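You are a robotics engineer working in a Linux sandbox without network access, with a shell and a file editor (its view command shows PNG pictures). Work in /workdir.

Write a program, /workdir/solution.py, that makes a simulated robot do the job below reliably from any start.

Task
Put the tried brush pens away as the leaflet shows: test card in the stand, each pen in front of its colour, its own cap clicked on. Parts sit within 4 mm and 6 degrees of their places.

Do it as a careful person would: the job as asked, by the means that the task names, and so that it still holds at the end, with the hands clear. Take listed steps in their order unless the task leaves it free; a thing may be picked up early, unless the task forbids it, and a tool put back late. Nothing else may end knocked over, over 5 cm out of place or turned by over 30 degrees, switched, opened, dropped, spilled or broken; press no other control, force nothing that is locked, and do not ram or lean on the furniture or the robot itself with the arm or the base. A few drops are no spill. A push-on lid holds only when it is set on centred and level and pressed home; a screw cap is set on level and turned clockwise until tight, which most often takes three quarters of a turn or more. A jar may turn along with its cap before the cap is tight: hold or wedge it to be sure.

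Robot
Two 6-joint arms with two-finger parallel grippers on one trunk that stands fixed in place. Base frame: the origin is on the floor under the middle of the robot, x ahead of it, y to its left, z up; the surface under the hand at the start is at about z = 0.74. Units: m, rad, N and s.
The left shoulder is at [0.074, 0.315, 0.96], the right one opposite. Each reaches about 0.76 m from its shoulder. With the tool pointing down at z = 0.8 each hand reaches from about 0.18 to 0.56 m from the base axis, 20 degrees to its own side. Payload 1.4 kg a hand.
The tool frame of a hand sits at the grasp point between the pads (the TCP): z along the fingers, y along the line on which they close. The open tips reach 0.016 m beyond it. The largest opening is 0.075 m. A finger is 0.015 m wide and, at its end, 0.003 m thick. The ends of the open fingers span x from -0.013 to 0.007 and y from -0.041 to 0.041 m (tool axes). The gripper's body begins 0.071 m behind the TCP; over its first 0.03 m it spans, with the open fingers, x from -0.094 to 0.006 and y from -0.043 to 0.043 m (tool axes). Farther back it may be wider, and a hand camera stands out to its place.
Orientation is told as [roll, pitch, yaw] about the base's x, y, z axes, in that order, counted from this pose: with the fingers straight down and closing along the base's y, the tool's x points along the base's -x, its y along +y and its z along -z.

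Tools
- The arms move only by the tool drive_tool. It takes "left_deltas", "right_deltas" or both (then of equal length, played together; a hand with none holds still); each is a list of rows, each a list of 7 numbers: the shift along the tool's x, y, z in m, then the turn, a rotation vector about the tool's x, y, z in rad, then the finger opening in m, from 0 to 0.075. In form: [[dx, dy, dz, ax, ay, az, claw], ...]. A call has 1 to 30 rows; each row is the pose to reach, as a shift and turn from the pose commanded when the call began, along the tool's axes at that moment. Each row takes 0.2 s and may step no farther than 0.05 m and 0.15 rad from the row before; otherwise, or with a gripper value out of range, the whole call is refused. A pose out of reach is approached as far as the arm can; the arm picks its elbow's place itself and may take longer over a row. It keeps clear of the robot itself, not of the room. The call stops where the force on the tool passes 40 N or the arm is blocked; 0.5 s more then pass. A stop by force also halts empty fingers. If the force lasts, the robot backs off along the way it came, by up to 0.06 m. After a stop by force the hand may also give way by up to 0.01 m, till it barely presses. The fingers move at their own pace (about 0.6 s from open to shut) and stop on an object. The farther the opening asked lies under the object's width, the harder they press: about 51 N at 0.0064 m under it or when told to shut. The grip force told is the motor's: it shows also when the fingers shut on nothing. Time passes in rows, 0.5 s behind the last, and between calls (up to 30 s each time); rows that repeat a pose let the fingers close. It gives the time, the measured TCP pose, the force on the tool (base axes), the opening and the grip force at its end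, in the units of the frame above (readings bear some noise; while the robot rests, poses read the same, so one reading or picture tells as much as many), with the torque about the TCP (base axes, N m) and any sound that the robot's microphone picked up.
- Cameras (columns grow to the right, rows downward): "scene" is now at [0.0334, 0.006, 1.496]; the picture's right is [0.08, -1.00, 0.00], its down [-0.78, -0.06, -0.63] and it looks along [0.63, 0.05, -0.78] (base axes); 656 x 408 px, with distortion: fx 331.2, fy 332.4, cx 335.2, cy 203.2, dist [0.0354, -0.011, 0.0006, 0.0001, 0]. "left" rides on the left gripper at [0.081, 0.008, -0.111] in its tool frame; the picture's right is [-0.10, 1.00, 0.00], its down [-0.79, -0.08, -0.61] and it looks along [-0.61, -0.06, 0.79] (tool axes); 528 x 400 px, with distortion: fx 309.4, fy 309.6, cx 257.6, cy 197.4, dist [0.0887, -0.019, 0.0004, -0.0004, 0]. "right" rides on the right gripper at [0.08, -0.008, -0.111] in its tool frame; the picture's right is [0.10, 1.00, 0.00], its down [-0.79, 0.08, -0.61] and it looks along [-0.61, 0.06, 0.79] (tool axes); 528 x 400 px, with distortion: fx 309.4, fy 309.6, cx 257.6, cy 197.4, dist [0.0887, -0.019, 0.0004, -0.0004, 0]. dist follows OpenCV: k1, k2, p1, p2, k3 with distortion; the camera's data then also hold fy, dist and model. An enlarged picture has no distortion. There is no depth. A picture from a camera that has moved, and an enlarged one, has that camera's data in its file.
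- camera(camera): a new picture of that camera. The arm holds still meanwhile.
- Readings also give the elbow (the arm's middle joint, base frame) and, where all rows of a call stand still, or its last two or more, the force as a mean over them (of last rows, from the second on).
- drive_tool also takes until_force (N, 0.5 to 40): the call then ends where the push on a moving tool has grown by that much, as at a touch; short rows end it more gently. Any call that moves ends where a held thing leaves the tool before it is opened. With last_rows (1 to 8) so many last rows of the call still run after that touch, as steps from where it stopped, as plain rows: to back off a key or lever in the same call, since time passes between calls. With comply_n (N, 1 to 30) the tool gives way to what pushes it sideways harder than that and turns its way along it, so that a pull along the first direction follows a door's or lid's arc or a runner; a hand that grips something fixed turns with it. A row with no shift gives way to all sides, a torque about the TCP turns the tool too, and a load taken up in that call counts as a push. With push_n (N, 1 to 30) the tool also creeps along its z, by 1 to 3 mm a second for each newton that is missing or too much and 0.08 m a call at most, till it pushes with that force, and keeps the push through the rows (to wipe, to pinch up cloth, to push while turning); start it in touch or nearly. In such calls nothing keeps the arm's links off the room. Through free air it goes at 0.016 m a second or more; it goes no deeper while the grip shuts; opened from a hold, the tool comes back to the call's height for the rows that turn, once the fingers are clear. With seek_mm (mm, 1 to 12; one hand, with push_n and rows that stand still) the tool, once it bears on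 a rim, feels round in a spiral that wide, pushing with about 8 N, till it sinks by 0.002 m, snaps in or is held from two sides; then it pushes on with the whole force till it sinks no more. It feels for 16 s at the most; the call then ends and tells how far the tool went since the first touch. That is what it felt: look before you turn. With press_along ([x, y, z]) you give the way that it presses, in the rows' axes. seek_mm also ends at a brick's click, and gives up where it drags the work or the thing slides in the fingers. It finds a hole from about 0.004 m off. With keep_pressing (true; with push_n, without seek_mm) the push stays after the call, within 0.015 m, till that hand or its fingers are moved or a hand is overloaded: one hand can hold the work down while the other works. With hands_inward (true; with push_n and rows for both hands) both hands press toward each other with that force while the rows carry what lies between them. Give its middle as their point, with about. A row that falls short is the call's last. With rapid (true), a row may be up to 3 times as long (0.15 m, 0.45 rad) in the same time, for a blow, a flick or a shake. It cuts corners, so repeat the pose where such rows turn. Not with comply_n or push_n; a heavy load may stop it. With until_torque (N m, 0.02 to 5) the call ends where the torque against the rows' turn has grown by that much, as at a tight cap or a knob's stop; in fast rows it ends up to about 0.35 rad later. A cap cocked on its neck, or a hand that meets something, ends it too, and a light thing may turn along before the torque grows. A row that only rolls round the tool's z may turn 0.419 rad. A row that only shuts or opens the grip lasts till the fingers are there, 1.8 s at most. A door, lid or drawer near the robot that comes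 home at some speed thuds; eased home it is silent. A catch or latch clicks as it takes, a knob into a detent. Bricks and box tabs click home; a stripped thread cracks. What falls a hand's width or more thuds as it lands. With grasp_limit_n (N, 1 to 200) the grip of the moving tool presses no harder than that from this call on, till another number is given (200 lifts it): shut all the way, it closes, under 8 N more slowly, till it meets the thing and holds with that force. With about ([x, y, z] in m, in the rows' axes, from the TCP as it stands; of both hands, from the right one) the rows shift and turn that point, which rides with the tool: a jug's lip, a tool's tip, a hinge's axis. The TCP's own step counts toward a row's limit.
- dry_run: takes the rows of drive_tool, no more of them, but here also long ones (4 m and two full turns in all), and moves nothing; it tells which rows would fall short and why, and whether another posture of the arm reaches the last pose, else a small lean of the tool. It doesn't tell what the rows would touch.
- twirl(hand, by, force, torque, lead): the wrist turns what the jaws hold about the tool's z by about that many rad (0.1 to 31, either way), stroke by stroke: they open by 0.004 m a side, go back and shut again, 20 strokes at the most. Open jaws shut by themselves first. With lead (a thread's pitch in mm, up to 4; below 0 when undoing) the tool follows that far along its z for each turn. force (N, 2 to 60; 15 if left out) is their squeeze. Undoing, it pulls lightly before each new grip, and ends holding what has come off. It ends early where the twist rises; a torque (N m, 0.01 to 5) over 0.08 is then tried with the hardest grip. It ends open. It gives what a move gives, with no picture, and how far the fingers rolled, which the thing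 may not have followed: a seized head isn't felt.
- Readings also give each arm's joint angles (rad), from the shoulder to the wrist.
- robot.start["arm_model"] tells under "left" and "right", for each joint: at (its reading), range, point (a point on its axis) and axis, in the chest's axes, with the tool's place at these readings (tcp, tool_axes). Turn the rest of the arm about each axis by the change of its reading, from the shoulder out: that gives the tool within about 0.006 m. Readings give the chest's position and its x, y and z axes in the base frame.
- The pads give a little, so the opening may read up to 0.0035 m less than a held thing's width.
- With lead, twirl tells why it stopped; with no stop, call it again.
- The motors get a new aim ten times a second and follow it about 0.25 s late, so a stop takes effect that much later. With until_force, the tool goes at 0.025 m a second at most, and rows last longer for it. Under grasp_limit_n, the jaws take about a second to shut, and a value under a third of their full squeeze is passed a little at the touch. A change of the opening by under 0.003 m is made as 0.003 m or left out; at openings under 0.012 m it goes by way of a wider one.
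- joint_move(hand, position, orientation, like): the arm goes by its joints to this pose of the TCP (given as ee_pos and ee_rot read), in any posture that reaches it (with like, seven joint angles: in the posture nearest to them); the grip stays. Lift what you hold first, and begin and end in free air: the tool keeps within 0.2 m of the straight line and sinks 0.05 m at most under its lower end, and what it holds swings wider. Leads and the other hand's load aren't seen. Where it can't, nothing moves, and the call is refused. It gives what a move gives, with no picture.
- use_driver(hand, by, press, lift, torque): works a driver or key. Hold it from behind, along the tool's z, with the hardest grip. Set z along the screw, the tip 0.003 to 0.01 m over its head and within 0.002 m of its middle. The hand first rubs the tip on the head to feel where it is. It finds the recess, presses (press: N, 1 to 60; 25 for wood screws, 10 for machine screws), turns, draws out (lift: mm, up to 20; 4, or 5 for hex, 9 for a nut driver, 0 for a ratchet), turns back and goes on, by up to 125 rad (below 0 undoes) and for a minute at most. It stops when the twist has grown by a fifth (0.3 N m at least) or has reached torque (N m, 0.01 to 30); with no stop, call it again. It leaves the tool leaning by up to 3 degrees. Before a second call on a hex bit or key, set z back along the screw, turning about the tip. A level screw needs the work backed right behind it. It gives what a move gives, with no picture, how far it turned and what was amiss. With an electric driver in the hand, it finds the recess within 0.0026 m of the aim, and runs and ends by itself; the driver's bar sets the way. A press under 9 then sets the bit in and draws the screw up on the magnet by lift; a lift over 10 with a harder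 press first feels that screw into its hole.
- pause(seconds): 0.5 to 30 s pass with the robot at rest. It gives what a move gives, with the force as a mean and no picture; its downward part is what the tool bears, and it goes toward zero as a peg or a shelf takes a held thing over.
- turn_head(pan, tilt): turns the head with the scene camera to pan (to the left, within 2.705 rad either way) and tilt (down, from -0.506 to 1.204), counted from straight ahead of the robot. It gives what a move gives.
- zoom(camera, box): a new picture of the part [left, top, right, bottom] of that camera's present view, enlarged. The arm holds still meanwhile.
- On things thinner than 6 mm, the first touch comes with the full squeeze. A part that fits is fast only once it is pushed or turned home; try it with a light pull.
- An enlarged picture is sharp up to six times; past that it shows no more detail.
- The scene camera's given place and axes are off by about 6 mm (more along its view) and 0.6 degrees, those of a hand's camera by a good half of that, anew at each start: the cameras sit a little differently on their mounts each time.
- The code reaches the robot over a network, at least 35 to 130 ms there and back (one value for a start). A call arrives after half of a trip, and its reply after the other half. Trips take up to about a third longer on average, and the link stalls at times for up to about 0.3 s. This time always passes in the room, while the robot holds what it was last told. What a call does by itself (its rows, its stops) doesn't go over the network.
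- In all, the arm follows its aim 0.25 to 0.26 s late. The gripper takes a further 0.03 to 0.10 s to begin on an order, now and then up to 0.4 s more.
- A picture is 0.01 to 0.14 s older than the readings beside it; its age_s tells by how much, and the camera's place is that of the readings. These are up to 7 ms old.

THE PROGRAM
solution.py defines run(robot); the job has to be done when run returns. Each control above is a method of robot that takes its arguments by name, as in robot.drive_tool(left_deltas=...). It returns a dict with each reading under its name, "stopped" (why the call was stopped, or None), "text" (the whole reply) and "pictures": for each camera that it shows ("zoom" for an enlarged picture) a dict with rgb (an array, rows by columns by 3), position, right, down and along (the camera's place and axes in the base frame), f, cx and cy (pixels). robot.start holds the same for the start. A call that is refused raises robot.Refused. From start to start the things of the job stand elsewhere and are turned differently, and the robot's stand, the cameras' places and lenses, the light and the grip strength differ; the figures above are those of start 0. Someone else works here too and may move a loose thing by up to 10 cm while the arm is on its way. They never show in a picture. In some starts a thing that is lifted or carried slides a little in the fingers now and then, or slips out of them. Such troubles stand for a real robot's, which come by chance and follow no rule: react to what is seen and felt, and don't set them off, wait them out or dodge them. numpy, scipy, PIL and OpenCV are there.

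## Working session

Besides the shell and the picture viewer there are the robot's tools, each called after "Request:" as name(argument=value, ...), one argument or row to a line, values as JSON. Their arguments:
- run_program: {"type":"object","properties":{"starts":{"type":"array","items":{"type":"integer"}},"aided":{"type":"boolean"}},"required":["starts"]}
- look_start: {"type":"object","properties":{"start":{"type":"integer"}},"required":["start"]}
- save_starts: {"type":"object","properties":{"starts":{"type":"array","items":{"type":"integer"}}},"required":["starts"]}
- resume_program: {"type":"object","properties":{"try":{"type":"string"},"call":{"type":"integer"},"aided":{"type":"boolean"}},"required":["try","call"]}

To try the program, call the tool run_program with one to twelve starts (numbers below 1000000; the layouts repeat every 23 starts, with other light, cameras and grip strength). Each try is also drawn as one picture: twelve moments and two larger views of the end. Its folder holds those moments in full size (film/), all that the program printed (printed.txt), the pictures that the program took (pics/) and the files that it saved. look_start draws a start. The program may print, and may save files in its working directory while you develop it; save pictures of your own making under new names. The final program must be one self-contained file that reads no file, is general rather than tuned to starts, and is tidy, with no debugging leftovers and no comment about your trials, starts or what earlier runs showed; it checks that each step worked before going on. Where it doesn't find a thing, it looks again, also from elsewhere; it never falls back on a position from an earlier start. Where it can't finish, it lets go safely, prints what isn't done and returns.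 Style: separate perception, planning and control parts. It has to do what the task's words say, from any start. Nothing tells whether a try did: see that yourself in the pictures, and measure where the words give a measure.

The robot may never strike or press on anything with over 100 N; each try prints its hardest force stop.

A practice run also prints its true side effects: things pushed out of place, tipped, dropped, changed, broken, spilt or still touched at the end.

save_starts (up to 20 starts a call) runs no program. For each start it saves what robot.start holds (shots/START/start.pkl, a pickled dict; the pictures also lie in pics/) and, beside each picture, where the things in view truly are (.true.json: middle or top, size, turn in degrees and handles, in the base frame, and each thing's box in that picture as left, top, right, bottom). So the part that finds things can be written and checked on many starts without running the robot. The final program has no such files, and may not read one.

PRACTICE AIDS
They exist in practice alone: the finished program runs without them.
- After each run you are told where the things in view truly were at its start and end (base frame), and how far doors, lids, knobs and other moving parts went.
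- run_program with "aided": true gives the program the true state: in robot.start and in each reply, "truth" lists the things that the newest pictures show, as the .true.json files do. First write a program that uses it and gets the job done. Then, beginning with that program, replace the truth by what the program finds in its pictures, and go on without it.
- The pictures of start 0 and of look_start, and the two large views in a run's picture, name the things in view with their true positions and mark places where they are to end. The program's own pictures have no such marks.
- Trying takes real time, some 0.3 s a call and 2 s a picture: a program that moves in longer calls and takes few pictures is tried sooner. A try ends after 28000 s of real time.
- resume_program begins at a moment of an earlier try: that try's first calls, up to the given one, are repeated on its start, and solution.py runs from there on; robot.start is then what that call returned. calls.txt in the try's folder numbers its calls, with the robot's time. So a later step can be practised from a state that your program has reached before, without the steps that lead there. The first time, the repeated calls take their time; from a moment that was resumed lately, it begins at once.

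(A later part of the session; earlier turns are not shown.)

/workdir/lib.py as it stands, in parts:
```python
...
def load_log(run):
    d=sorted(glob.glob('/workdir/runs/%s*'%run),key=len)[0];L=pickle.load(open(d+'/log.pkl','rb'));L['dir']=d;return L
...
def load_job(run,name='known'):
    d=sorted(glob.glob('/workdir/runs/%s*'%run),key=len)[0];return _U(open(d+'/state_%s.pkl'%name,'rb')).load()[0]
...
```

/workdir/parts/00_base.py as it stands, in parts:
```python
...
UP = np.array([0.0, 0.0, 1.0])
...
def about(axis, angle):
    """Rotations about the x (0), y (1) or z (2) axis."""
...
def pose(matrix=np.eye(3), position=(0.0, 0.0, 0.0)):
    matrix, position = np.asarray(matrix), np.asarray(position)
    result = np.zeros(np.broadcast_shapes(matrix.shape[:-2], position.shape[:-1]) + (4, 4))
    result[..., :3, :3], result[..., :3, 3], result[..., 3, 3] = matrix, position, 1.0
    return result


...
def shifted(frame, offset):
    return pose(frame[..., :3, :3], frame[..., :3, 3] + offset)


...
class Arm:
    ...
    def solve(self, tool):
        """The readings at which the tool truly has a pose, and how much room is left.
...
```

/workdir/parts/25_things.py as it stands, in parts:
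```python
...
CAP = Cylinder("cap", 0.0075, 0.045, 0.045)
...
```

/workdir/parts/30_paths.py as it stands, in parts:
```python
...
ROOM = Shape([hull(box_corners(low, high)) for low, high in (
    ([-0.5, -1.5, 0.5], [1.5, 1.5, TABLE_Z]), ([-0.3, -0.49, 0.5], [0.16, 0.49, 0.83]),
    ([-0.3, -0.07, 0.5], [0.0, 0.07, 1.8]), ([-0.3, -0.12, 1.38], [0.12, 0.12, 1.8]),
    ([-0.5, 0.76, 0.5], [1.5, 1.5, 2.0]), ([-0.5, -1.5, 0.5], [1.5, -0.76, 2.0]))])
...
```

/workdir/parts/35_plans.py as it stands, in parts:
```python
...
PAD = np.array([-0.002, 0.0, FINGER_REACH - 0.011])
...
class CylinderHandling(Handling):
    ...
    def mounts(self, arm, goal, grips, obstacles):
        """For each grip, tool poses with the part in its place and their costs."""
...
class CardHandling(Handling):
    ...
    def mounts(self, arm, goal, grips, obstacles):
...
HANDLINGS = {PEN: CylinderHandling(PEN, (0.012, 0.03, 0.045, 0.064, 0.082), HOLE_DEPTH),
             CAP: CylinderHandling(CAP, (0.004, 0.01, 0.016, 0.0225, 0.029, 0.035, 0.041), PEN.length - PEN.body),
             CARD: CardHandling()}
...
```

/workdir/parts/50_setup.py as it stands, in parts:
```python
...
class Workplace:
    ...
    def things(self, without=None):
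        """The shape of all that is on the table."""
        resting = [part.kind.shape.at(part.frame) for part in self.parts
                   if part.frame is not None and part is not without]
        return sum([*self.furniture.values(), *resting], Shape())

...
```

```bash
cd /workdir && awk '{n=substr($1,2)+0} n>=1421 && n<=1745' runs/028_start477/notes.txt | grep -v "drift\|point\|surprise\|stand \[\|state" | cut -c1-140 | sed 's/  */ /g' | head -70; sed -n '/^class CylinderHandling/,/^class CardHandling/p' parts/35_plans.py;  sed -n '/^def work_cost/,/^class /p' parts/35_plans.py
```

```text
#1421 2319s SETBACK the yellow cap does not go into its place 
#1422 2321s DONE yellow cap False ([0.564, 0.058, 0.951], 176)
#1439 2353s seek yellow cap 1.79 err[ 5 1 -3] tilt 90.1/90
#1445 2364s seen True (array([-6.9, 2. , -3.6]), 'err[-4 4 2] tilt 90.4/90')
#1445 2364s pick green cap right 2.19 phi-60 s4 0.033 dip 60
#1447 2371s close_in right miss [ 0.1 1.1 -0.4]
#1451 2375s held r0.3:25/25 s3.0:14/14 1 [-0.1 -0.1 0.8 3.2 11.5 4.1] phi-59 s2 err[-2 1 1] tilt 91.1/90
#1451 2375s hand over right 1.10 phi-135 s41
#1457 2386s held r0.3:25/25 l2.0:46/47 s3.0:36/36 1 [ -0.5 -0. 1.4 1.6 -12.8 2.5] phi-60 s1 err[ 2 -3 1] tilt 69.6/69
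#1459 2392s close_in left miss [ 1.3 0.2 -1.2]
#1465 2397s held l0.3:41/44 s3.0:36/40 r3.0:43/49 1 [-0.8 0.3 -0.2 -4.5 1.5 3.1] phi-135 s40 err[ 0 -3 0] tilt 69.4/69
#1465 2397s mount left 0.14 phi-135 s40
#1471 2408s held l0.4:38/42 s0.5:7/22 r0.4:32/36 1 [-0.4 -0.1 -1.4 0.3 2.4 -0.3] phi-135 s39 err[0 0 0] tilt 0.4/0
#1475 2411s held l0.4:39/42 s0.5:1/22 r0.4:32/36 1 [-0. -0.1 0.4 0.6 -0.1 -0.6] phi-135 s39 err[0 0 0] tilt 0.5/0
#1479 2421s down [ 0.4 -1. 2.2] [ 0.7 -2.1 3.1] [ 4.5 -1.7 0.1]
#1480 2423s deep 5.5 [ 0. -0.4 0.6]
#1481 2425s press 10 [ 1.1 0. 10.4] [] ([0.58, 0.009, 0.871], 1)
#1482 2426s press 16 [-0.5 0.4 14.9] ['snap'] ([0.58, 0.009, 0.87], 1)
#1485 2431s left ([0.582, 0.009, 0.87], 0)
#1485 2431s DONE green cap True ([0.582, 0.009, 0.87], 0)
#1495 2452s seen True (array([-3.5, -1.5, -0.2]), 'err[-2 -1 -1] tilt 75.7/76')
#1495 2452s pick blue cap right 1.98 phi-105 s41 0.033 dip 89
#1498 2460s close_in right miss [-0.4 -0.4 1. ]
#1502 2465s held r0.3:44/48 s3.0:35/39 1 [-2.4 -0. 1.4 -0.5 0.2 2.3] phi-105 s40 err[ 2 0 -2] tilt 76.1/76
#1502 2465s mount right 1.60 phi-105 s40
#1509 2478s held r0.4:41/48 s3.8:0/0 l0.4:0/0 1 [ 0.5 0.5 0.7 -0.2 2.4 0.6] phi-105 s40 err[ 2 -2 0] tilt 0.3/0
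#1513 2480s held r0.4:41/48 s3.8:0/0 l0.4:0/0 1 [-0.3 -0.9 -0.1 0.1 2.5 0. ] phi-104 s40 err[0 0 1] tilt 0.1/1
#1517 2483s held r0.4:43/48 s3.8:0/0 l0.4:0/0 1 [-0.3 -0.3 0.1 -0.2 2.1 0.8] phi-104 s40 err[ 1 -1 0] tilt 0.2/1
#1521 2493s down [1.3 0.8 1.5] [0.6 0. 0.8] [-1.5 -2.3 -0.1]
#1522 2495s deep 3.2 [-2.1 -1. 2.4]
#1523 2497s press 10 [-0.8 -1.1 11.8] [] ([0.584, -0.032, 0.871], 1)
#1524 2498s press 16 [ 0.1 -1.3 17.9] [] ([0.585, -0.031, 0.87], 2)
#1525 2500s press 21 [-0.8 -1.3 22.4] ['snap'] ([0.585, -0.031, 0.87], 0)
#1528 2505s left ([0.583, -0.033, 0.87], 0)
#1528 2505s DONE blue cap True ([0.583, -0.033, 0.87], 0)
#1537 2522s seen True (array([ 0.3, -1.9, -0.9]), 'err[ 5 -1 -4] tilt 89.3/90')
#1537 2522s pick yellow cap right 3.96 phi90 s16 0.033 dip 89
#1539 2528s close_in right miss [1.3 0.6 0.2]
#1543 2532s held r0.3:38/38 s3.0:0/0 1 [ 1.9 -0. -1.8 0.3 20.3 1.1] phi91 s15 err[ 5 -1 -1] tilt 88.0/90
#1543 2532s hand over right 1.07 phi-150 s41
#1550 2547s held r0.3:37/38 l2.0:36/37 s3.0:36/36 1 [ 0.3 -0.1 0.1 0.4 -28.7 2.4] phi89 s15 err[ 6 -1 -2] tilt 82.5/83
#1552 2553s close_in left miss [ 0.5 -0.6 1.2]
#1558 2559s held l0.3:33/44 s3.0:36/37 r3.0:34/37 1 [ 2.8 0.2 -0.9 -2.1 6. 0.8] phi-150 s42 err[ 3 -2 1] tilt 82.9/83
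#1558 2559s mount left 0.05 phi-150 s42
#1565 2574s held l0.4:27/45 s0.5:23/36 r0.4:32/35 1 [-0.4 1.1 -5.2 1.1 -2.7 -0.6] phi-150 s37 err[1 0 0] tilt 0.8/1
#1569 2577s held l0.5:39/45 s0.5:18/32 r0.6:34/37 1 [-0.6 -1. 2.8 1.2 -2.2 -0.7] phi-150 s39 err[ 1 0 -1] tilt 0.2/0
#1573 2580s held l0.4:33/47 s0.5:16/36 r0.5:23/34 3 [ 1.3 0. -0.1 0.2 4.1 -0.1] phi-150 s40 err[ 0 0 -1] tilt 1.4/2
#1577 2582s held l0.4:43/55 s0.5:21/36 r0.4:33/37 1 [-0.3 1.3 -0.9 1.3 -2.7 -0.7] phi-150 s39 err[1 0 0] tilt 0.5/0
#1581 2593s down [ 1.5 -1.1 1.5] [-7.1 -1. -8.5] [2.2 0. 6.5]
#1587 2597s held l0.4:42/46 s0.4:17/30 r2.1:31/37 1 [-0.9 -1.4 3.7 1.1 9.7 -0.6] phi-149 s42 err[ 3 0 -5] tilt 2.0/2
#1591 2600s held l0.4:46/48 s0.4:18/35 r2.1:36/40 1 [ 0.7 0.3 2.2 0.1 4.2 -0.1] phi-149 s44 err[ 3 1 -5] tilt 0.3/0
#1595 2610s down [ 3.1 -1.1 4.1] [ -7.6 1.9 -14.6] [-5.9 3.2 9.4]
#1601 2614s held l0.4:41/44 s0.5:17/28 r0.4:35/39 1 [-0.9 0.7 -2.6 -1.1 -6.7 0.6] phi-149 s41 err[0 1 0] tilt 2.7/3
#1605 2618s held l0.4:45/48 s0.5:17/35 r0.4:35/40 1 [ 1.8 -1. -1.4 0.5 -8.7 -0.3] phi-150 s41 err[1 0 0] tilt 0.9/0
#1609 2628s down [-1. 0.6 1.2] [ -9.3 1.2 -21.3] [-3. 3. 18.7]
#1616 2634s held l0.6:44/48 s0.5:16/29 r0.6:31/35 1 [-0.7 0.8 -1.4 -1.1 -9.6 0.6] phi-150 s39 err[ 1 0 -2] tilt 4.1/3
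#1620 2637s held l0.4:29/47 s0.5:21/37 r0.5:28/34 1 [ 0.6 0.1 -2.8 1.2 6.6 -0.7] phi-150 s37 err[ 1 0 -1] tilt 0.0/1
#1620 2637s SETBACK out of the left hand's reach 
#1621 2641s put down left 1.52 phi-150 s37
#1624 2646s held l0.3:47/48 s3.0:0/0 1 [ 0.8 0.3 3.9 -1. -25.6 1.1] phi-151 s41 err[-1 -1 1] tilt 1.6/1
#1628 2655s DONE yellow cap False ([0.319, -0.001, 0.762], 0)
#1638 2675s seen True (array([-0.6, 0.4, 3.1]), 'err[ 2 -1 4] tilt 0.3/0')
#1638 2675s pick yellow cap left 0.05 phi-150 s41 0.033 dip 60
#1641 2683s close_in left miss [ 0.9 -0.3 -0.9]
#1645 2687s held l0.3:44/44 s3.0:0/0 1 [ -0. 0.4 3.5 -8.9 -40.9 3.8] phi-152 s44 err[ 0 -2 2] tilt 2.3/0
#1645 2687s put down left 1.52 phi-152 s44
#1648 2690s held l0.3:44/44 s3.0:0/0 1 [-0. 0.3 0.3 -8.4 -2.2 3. ] phi-152 s45 err[-1 -3 0] tilt 0.3/2
#1652 2699s DONE yellow cap False ([0.321, 0.003, 0.762], 0)
#1666 2717s seek yellow cap 1.78 err[ 0 -1 7] tilt 0.3/0
#1674 2735s seen True (array([-0.5, -3.1, -6.5]), 'err[-1 -4 0] tilt 0.2/0')
class CylinderHandling(Handling):
    """Pens and caps are held across their axis; `entry` is how far they go down into place."""

    def __init__(self, kind, stations, entry):
        angles = np.radians(np.arange(-165, 181, 15))
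        grips = pose(about(1, angles), PAD)[:, None] @ pose(position=-np.outer(stations, UP))
        super().__init__(kind, grips.reshape(-1, 4, 4), pose(about(2, angles)))
        self.entry = entry

    def squared(self, grip):
        """A grip as it is once the pads have squared the part."""
        pinched = pinched_at(grip) * UP
        turn = turn_between(grip[:3, 2], unit(grip[:3, 2] * [1, 0, 1]))
        return pose(turn @ grip[:3, :3], place(grip, pinched) * [1, 0, 1]) @ pose(position=-pinched)

    def nearest_tool(self, frame, grip, tool):
        """Of the tool poses that hold the part at a frame with a grip, the one most like a pose."""
        options = frame @ pose(about(2, np.linspace(-math.pi, math.pi, 1440))) @ inverse(grip)
        return options[np.argmax((options[:, :3, :3] * tool[:3, :3]).sum((1, 2)))]

    def meeting_tools(self, giver, grip, middle, random, count=6000):
        """Poses for the giver's tool in a hand-over."""
        tools = pointing(np.zeros(3), giver.side * random.uniform(-2.2, 0.4, count),
                         random.uniform(-0.4, 1.7, count), random.uniform(-2.0, 2.0, count))
        return shifted(tools, middle + random.uniform(-1, 1, (count, 3)) * [0.05, 0.08, 0.05])

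    def meeting_costs(self, giver, taker, grips, middle):
        """How hard it is for the arms to meet, for some grips of one and all grips of the other."""
        return np.zeros((len(grips), len(self.grips)))

    def mounts(self, arm, goal, grips, obstacles):
        """For each grip, tool poses with the part in its place and their costs."""
        tools = self.tools(goal, grips)
        cost = work_cost(arm, tools, (self.loose, self.kind.width), obstacles, self.entry + 0.012)
        q = arm.solve(tools)[0]
        cost += 1.5 * shortfall(q[..., 2] - Arm.STRAIGHT_ELBOW, 0.2, 0.55)
        if self.kind is CAP:
            lever = norm(place(arm.base, arm.chain(q)[1][..., 3, :])[..., :2] - goal[:2, 3])
            cost += 0.4 * shortfall(pinched_at(grips)[..., 2:], 0.0, 0.03) + 1.5 * shortfall(-lever, -0.19, -0.11)
        return tools, cost

    def stays(self, arm, frame, grips, obstacles, opening=None, back=0.0, squeeze=0.0):
        """For each grip, tool poses on the part as it rests at a frame and their costs."""
        tools = backed(self.tools(frame, grips), back)
        cost = shortfall(-abs(tools[..., 2, 1]), -0.45, 0.0)
        level = np.isfinite(cost)
        cost[level] += work_cost(arm, tools[level], (opening or self.wide, self.kind.width), obstacles, LIFT,
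                                 squeeze=squeeze)
        return tools, cost

    def ways_to_take(self, frame):
        """Ways of taking the part from a frame, plainest first: each an extra cost and a function
        of arm, grips and obstacles that gives costs, the opening, and the tool's poses as it comes
        in, as it shuts and before it lifts."""
        def way(spare, back, arm, grips, obstacles):
            tools, cost = self.stays(arm, levelled(frame), grips, obstacles, self.kind.width + spare, back, 0.003)
            return cost, self.kind.width + spare, tools, tools, tools

        return [(extra, functools.partial(way, spare, back))
                for spare, back, extra in ((0.018, 0.0, 0.0), (0.018, 0.003, 0.2), (0.011, 0.0, 0.3),
                                           (0.018, 0.005, 0.4), (0.011, 0.005, 0.7), (0.007, 0.005, 1.2))]


def card_in_slot(side, lean, depth, tilt=0.0, inset=0.0):
    """The card's pose in the stand's frame, told by its lower corner on one side.

    It leans toward the robot, and is tilted so that its other corner is the higher.
    """
    corner = np.array([0.0, side * CARD_LENGTH / 2, 0.0])
    return (pose(about(1, -lean), [SLOT_X, 0, 0])
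            @ pose(about(0, -side * tilt), corner - [0, side * inset, depth]) @ pose(position=-corner))


def depth_at(lean):
    """How deep the card can go into the slot when it leans."""
    return min(SLOT_DEPTH - 0.002, 0.0012 / max(abs(lean), 1e-3))


class CardHandling(Handling):
def work_cost(arm, tools, openings, obstacles, rise, back=0.6 * STANDOFF, squeeze=0.0):
    """How ill each tool pose suits for working, with a way up and a way back from it.

    The openings are those of the open and the shut fingers, which may overlap the obstacles
    by the squeeze.
    """
    flat = tools.reshape(-1, 4, 4)
    q, room = arm.solve(flat)
    cost = shortfall(room, 0.03, 0.2)
    body = gripper_body(openings[0])

    def room_at(poses):
        return 0.5 * shortfall(arm.solve(poses)[1], 0.0, 0.1)

    def finger_cost(i):
        way = [(openings[0], backed(flat[i], away)) for away in (0.0, 0.012, 0.028)]
        way += [(np.mean(openings), flat[i]), (openings[1], flat[i]), (openings[1], shifted(flat[i], 0.015 * UP))]
        gaps = np.min([fingers(opening).clearance(poses, obstacles, 0.004) for opening, poses in way], axis=0)
        return shortfall(gaps, -squeeze, 0.004) + 1000 * np.maximum(-gaps, 0)

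    for test in (lambda i: room_at(backed(flat[i], back)) + room_at(shifted(flat[i], rise * UP)),
                 lambda i: shortfall(body.clearance(flat[i], obstacles, 0.014), 0.003, 0.014),
                 lambda i: shortfall(link_clearance(arm, q[i], obstacles), 0.005, 0.02),
                 finger_cost,
                 lambda i: shortfall(body.clearance(backed(flat[i], STANDOFF), obstacles, 0.01), 0.002, 0.01)):
        live = np.flatnonzero(np.isfinite(cost))
        if len(live):
            cost[live] += test(live)
    return cost.reshape(tools.shape[:-2])


def meeting_room(arm, tools, back=STANDOFF):
    """The room that an arm's joints have at tool poses and a way back from them."""
    return np.minimum(arm.solve(tools)[1], arm.solve(backed(tools, back))[1])


class Handling:
```

```bash
cd /workdir && sed -n '/^class Plan/,/^def find_meeting/p' parts/35_plans.py; grep -n "def shortfall" -A6 parts/*.py | cut -d- -f3-; ls runs/028_start477/ | grep "state_16"; awk '{n=substr($1,2)+0} n>=1674 && n<=1745' runs/028_start477/notes.txt | grep -v "drift\|point\|surprise\|stand \[\|state" | cut -c1-140 | sed 's/  */ /g' | head -20
```

```text
class Plan:
    """What it costs to bring a part to its goal from each grip of each hand.

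    The hands meet about the middle; the spots are poses in which the part may be put down,
    to be taken anew.
    """

    def __init__(self, arms, kind, goal, obstacles, middle, spots):
        self.arms, self.goal, self.obstacles, self.middle, self.spots = arms, goal, obstacles, middle, spots
        self.handling = handling = HANDLINGS[kind]
        grips = handling.grips
        self.values = {name: handling.mounts(arms[name], goal, grips, obstacles)[1].min(1) for name in HANDS}
        stays = {name: np.reshape([handling.stays(arms[name], spot, grips, obstacles)[1].min(1) for spot in spots],
                                  (len(spots), len(grips))) for name in HANDS}
        passes = handling.passes + handling.meeting_costs(arms["left"], arms["right"], grips, middle)
        passes = {"left": passes, "right": passes.T}
        for _ in range(4):
            self.spot_values = PUT_DOWN_COST + np.min(
                [(stays[name] + self.values[name]).min(1) for name in HANDS], axis=0)
            self.values = {name: np.min([self.values[name], (passes[name] + self.values[other]).min(1),
                                         (stays[name].T + self.spot_values).min(1, initial=np.inf)], axis=0)
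                           for name, other in (HANDS, HANDS[::-1])}

    def best_pick(self, frame, joints, failed):
        """How to take the part from a frame, unlike the tool poses that have failed; or None."""
        best = Pick(np.inf, *[None] * 6)
        for (extra, way), name in itertools.product(self.handling.ways_to_take(frame), HANDS):
            useful = np.flatnonzero(self.values[name] + extra < best.cost)
            if len(useful):
                arm, grips = self.arms[name], self.handling.grips[useful]
                cost, opening, entries, tools, exits = way(arm, grips, self.obstacles)
                cost += (extra + self.values[name][useful, None]
                         + 0.5 * joint_distance(arm.solve(tools)[0], joints[name]))
                for tool in failed:
                    cost += 3 * shortfall(travel_between(tool, tools), 0.0, 0.05)
                i = np.unravel_index(cost.argmin(), cost.shape)
                if cost[i] < best.cost:
                    best = Pick(cost[i], name, grips[i[0]], entries[i], tools[i], exits[i], opening)
        return best if best.hand else None

    def next_steps(self, name, grip):
        """What a hand with a grip may do next, cheapest first: cost, step and its pose.

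        The pose is the tool's for "mount" and "put down", and the other hand's grip
        for "hand over".
        """
        handling, arm, other = self.handling, self.arms[name], HANDS[name == "left"]
        tools, cost = handling.mounts(arm, self.goal, grip, self.obstacles)
        steps = [(cost.min(), "mount", tools[cost.argmin()])]
        for spot, value in zip(self.spots, self.spot_values):
            tools, cost = handling.stays(arm, spot, grip, self.obstacles)
            steps.append((cost.min() + value, "put down", tools[cost.argmin()]))
        costs = (HAND_OVER_COST + self.values[other]
                 + handling.meeting_costs(arm, self.arms[other], grip[None], self.middle)[0])
        useful = np.flatnonzero(costs < steps[0][0])
        costs = costs[useful] + handling.partner_costs(grip, handling.grips[useful]).min(1, initial=np.inf)
        steps += [(cost, "hand over", handling.grips[i]) for i, cost in zip(useful, costs)]
        return sorted((step for step in steps if np.isfinite(step[0])), key=lambda step: step[0])


def find_meeting(giver, taker, handling, grip, new_grip, middle, obstacles, random):
parts/35_plans.py:22:def shortfall(margin, least, enough):
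    """0 for a margin that is enough, rising to 1 at the least, and infinite under that."""
    return np.where(margin < least, np.inf, np.clip((enough - margin) / (enough - least), 0, 1) ** 2)


def work_cost(arm, tools, openings, obstacles, rise, back=0.6 * STANDOFF, squeeze=0.0):
    """How ill each tool pose suits for working, with a way up and a way back from it.
state_160.pkl
state_1633.pkl
state_1666.pkl
#1674 2735s seen True (array([-0.5, -3.1, -6.5]), 'err[-1 -4 0] tilt 0.2/0')
#1674 2735s pick yellow cap left 0.06 phi-150 s41 0.033 dip 60
#1676 2741s close_in left miss [ 0.4 -0.2 0.5]
#1680 2745s held l0.3:42/42 s3.0:0/0 1 [ -0. 0.3 -0.1 -4.9 -17.8 2.1] phi-151 s41 err[-2 -3 0] tilt 1.0/0
#1680 2745s mount left 0.06 phi-151 s41
#1687 2758s held l0.4:32/43 s0.5:14/30 r0.4:34/39 1 [ 0.2 0.5 -2.5 0.8 0.9 -0.5] phi-151 s39 err[ 1 -1 -1] tilt 0.5/1
#1691 2761s held l0.6:34/41 s0.5:13/28 r0.4:36/38 1 [-1.2 -0.3 -0.4 0.2 0.7 -0.1] phi-151 s38 err[ 1 0 -1] tilt 0.5/0
#1695 2764s held l0.4:37/42 s0.5:11/27 r0.4:32/38 1 [ 0.3 -0.8 1. -0.4 0.8 0.3] phi-151 s39 err[ 1 -1 -1] tilt 0.4/1
#1695 2764s SETBACK out of the left hand's reach 
#1696 2767s put down left 1.54 phi-151 s39
#1700 2777s held l0.3:42/42 s3.0:0/0 1 [ 1.1 0.3 1.6 -2.1 -12.9 0.6] phi-152 s40 err[-1 -4 1] tilt 0.8/1
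#1704 2786s DONE yellow cap False ([0.322, 0.002, 0.762], 0)
#1718 2803s seek yellow cap 1.73 err[ 5 0 -3] tilt 0.2/0
#1726 2819s seen True (array([-6.4, -4.3, 3.1]), 'err[-1 -4 0] tilt 0.2/0')
#1726 2819s pick yellow cap left 0.06 phi-150 s41 0.033 dip 60
#1728 2825s close_in left miss [ 0. -0.2 0. ]
#1732 2830s held l0.3:42/42 s3.0:0/0 1 [ -0.1 0.3 -0.1 -3.7 -20.4 1.3] phi-151 s41 err[-2 -3 1] tilt 1.2/0
#1732 2830s mount left 0.20 phi-151 s41
#1739 2842s held l0.6:30/41 s0.5:9/26 r0.4:29/34 1 [-1. 0.3 -2.2 -1.1 2.4 0.6] phi-151 s38 err[1 0 0] tilt 0.4/1
#1743 2845s held l0.4:30/40 s0.5:12/27 r0.5:31/34 1 [ 0.7 -0.1 -0.9 0.2 -3. -0.1] phi-151 s38 err[ 1 0 -1] tilt 0.7/0
```

```bash
cd /workdir && sed -n '/    def solve/,/    def [a-z_]*(/p' parts/00_base.py; grep -n "LOW\b.*=\|HIGH\b.*=\|STRAIGHT_ELBOW =" parts/00_base.py; cat > a.py <<'EOF'
from lib import *
job=load_job('028_start477','1666'); L=load_log('028_start477')
cap=[c for c in job.caps if c.colour=='yellow'][0]
arm=job.rig.hands['left'].arm; print(arm.drift)
for e in L['views']:
    if e['n'] in (1685,1689,1693): print(e['n'],e['joints'])
H=HANDLINGS[CAP]
for ph,s in ((-150,.041),(-152,.045),(-151,.039)):
    g=pose(about(1,np.radians(ph)),PAD)@pose(position=-s*UP)
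    t,c=H.mounts(arm,job.stand@cap.seat,g,ROOM+job.things(without=cap)); tool=t[c.argmin()]
    print(ph,s,np.sort(c)[:4])
    for d in ([0,0,0],[0,0,.045],[.01,0,.045],[0,-.01,.045],[0,.01,.045],[-.01,0,.045]):
        q,r=arm.solve(shifted(tool,np.array(d,float))); print('  ',d,q.round(2),r.round(2))
EOF
OMP_NUM_THREADS=1 python3 a.py
```

```text
    def solve(self, tool):
        """The readings at which the tool truly has a pose, and how much room is left.

        The room is the least distance to a joint's end in rad; it is negative out of reach.
        """
        true, spare = self.inverse_kinematics(inverse(self.base) @ tool)
        q = true - self.slip(true)
        room = np.minimum(np.minimum(q, true) - self.LOW, self.HIGH - np.maximum(q, true)).min(-1)
        return q, np.where(spare > 0, room, np.minimum(room, 5 * spare))
180:    STRAIGHT_ELBOW = math.atan2(0.06, 0.245)
182:    LOW = np.array([-2.2, -1.536, STRAIGHT_ELBOW + 0.09, -1.536, -1.536, -2.059])
183:    HIGH = np.array([2.2, 2.059, 3.054, 1.536, 1.536, 2.059])
[0. 0. 0.]
1685 {'left': array([-0.4348,  1.059 ,  0.421 ,  1.114 , -0.079 ,  0.0609]), 'right': array([ 0.2431,  0.4536,  1.9547, -0.1923,  0.6417,  1.2213])}
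1689 {'left': array([-0.4492,  1.0944,  0.3492,  1.133 , -0.0697,  0.0384]), 'right': array([ 0.2432,  0.4535,  1.9545, -0.1923,  0.6417,  1.2214])}
1693 {'left': array([-0.4583,  1.0859,  0.3747,  1.1305, -0.0675,  0.033 ]), 'right': array([ 0.2431,  0.454 ,  1.9532, -0.192 ,  0.6422,  1.2219])}
-150 0.041 [0.0156 0.0156 0.0767    inf]
   [0, 0, 0] [-0.43  0.93  0.86  0.78 -0.08  0.06] 0.53
   [0, 0, 0.045] [-0.43  0.98  0.59  1.   -0.08  0.06] 0.26
   [0.01, 0, 0.045] [-0.43  1.11  0.34  1.12 -0.08  0.07] -0.01
   [0, -0.01, 0.045] [-0.45  1.03  0.49  1.05 -0.07  0.05] 0.15
   [0, 0.01, 0.045] [-0.42  0.94  0.67  0.97 -0.09  0.08] 0.33
   [-0.01, 0, 0.045] [-0.44  0.9   0.74  0.93 -0.08  0.05] 0.41
-152 0.045 [inf inf inf inf]
   [0, 0, 0] [-0.39  1.25  0.34  1.92 -0.33  2.53] -0.6
   [0, 0, 0.045] [-0.39  1.18  0.34  1.98 -0.33  2.53] -0.67
   [0.01, 0, 0.045] [-0.39  1.19  0.34  1.98 -0.33  2.53] -0.72
   [0, -0.01, 0.045] [-0.41  1.18  0.34  1.98 -0.34  2.51] -0.69
   [0, 0.01, 0.045] [-0.38  1.18  0.34  1.99 -0.33  2.54] -0.65
   [-0.01, 0, 0.045] [-0.4   1.18  0.34  1.99 -0.33  2.52] -0.63
-151 0.039 [0.0393 0.062     inf    inf]
   [0, 0, 0] [-0.43  0.96  0.81  0.82 -0.08  0.06] 0.48
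   [0, 0, 0.045] [-0.43  1.03  0.5   1.06 -0.08  0.06] 0.17
   [0.01, 0, 0.045] [-0.43  1.11  0.34  1.13 -0.08  0.07] -0.02
   [0, -0.01, 0.045] [-0.45  1.11  0.34  1.14 -0.07  0.05] -0.0
   [0, 0.01, 0.045] [-0.42  0.98  0.6   1.02 -0.09  0.08] 0.26
   [-0.01, 0, 0.045] [-0.44  0.93  0.68  0.97 -0.07  0.05] 0.35
```

```bash
cd /workdir && cat > t36.py <<'EOF'
import pickle,glob,sys,numpy as np
for d in sorted(glob.glob('/workdir/runs/%s_*'%sys.argv[1])):
    try: L=pickle.load(open(d+'/log.pkl','rb'))
    except Exception: continue
    state={}; out=[]
    for e in L['views']:
        T=e['truth'] or {}
        if isinstance(T,list): T={x['name']:x for x in T}
        for k,x in T.items():
            if 'brush' in k and abs(x['centre'][2]-0.817)<0.0025 and x['centre'][0]>0.5:
                lean=x['tilt']>=2
                if state.get(k,False)!=lean: out.append('%s#%d:%d'%(k.split()[0],e['n'],x['tilt']))
                state[k]=lean
    if out: print(d[-3:],' '.join(out)[:400])
EOF
python3 t36.py 028; python3 t36.py 024
```

```text
463 red#834:2 red#878:0
472 blue#543:2 blue#563:0
476 blue#675:2 blue#699:0
477 yellow#1277:3 yellow#1302:0 yellow#1361:3 yellow#1397:0 yellow#1584:3 yellow#1598:0 yellow#1817:2 yellow#1839:0 yellow#1857:3
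461 green#375:3 green#391:0
462 orange#286:3 orange#460:0 orange#468:3 orange#522:0 blue#829:3 blue#863:1 blue#873:3 blue#1320:0 red#1432:3 green#1432:8 blue#1432:2 red#1439:0 green#1439:1 blue#1439:0
463 red#709:4 red#723:0 orange#751:3 orange#768:0 green#857:3 green#868:0 purple#1135:3 purple#1151:0
469 yellow#370:5 yellow#470:0 yellow#502:4 yellow#558:0
471 orange#281:4 orange#393:1 orange#395:2 orange#616:0 orange#892:4 orange#900:0
475 green#341:3 green#346:0 yellow#470:3 yellow#479:0
480 red#547:4 red#587:0 red#603:4 red#656:0 blue#906:2 blue#937:0 blue#961:4 blue#972:0
```

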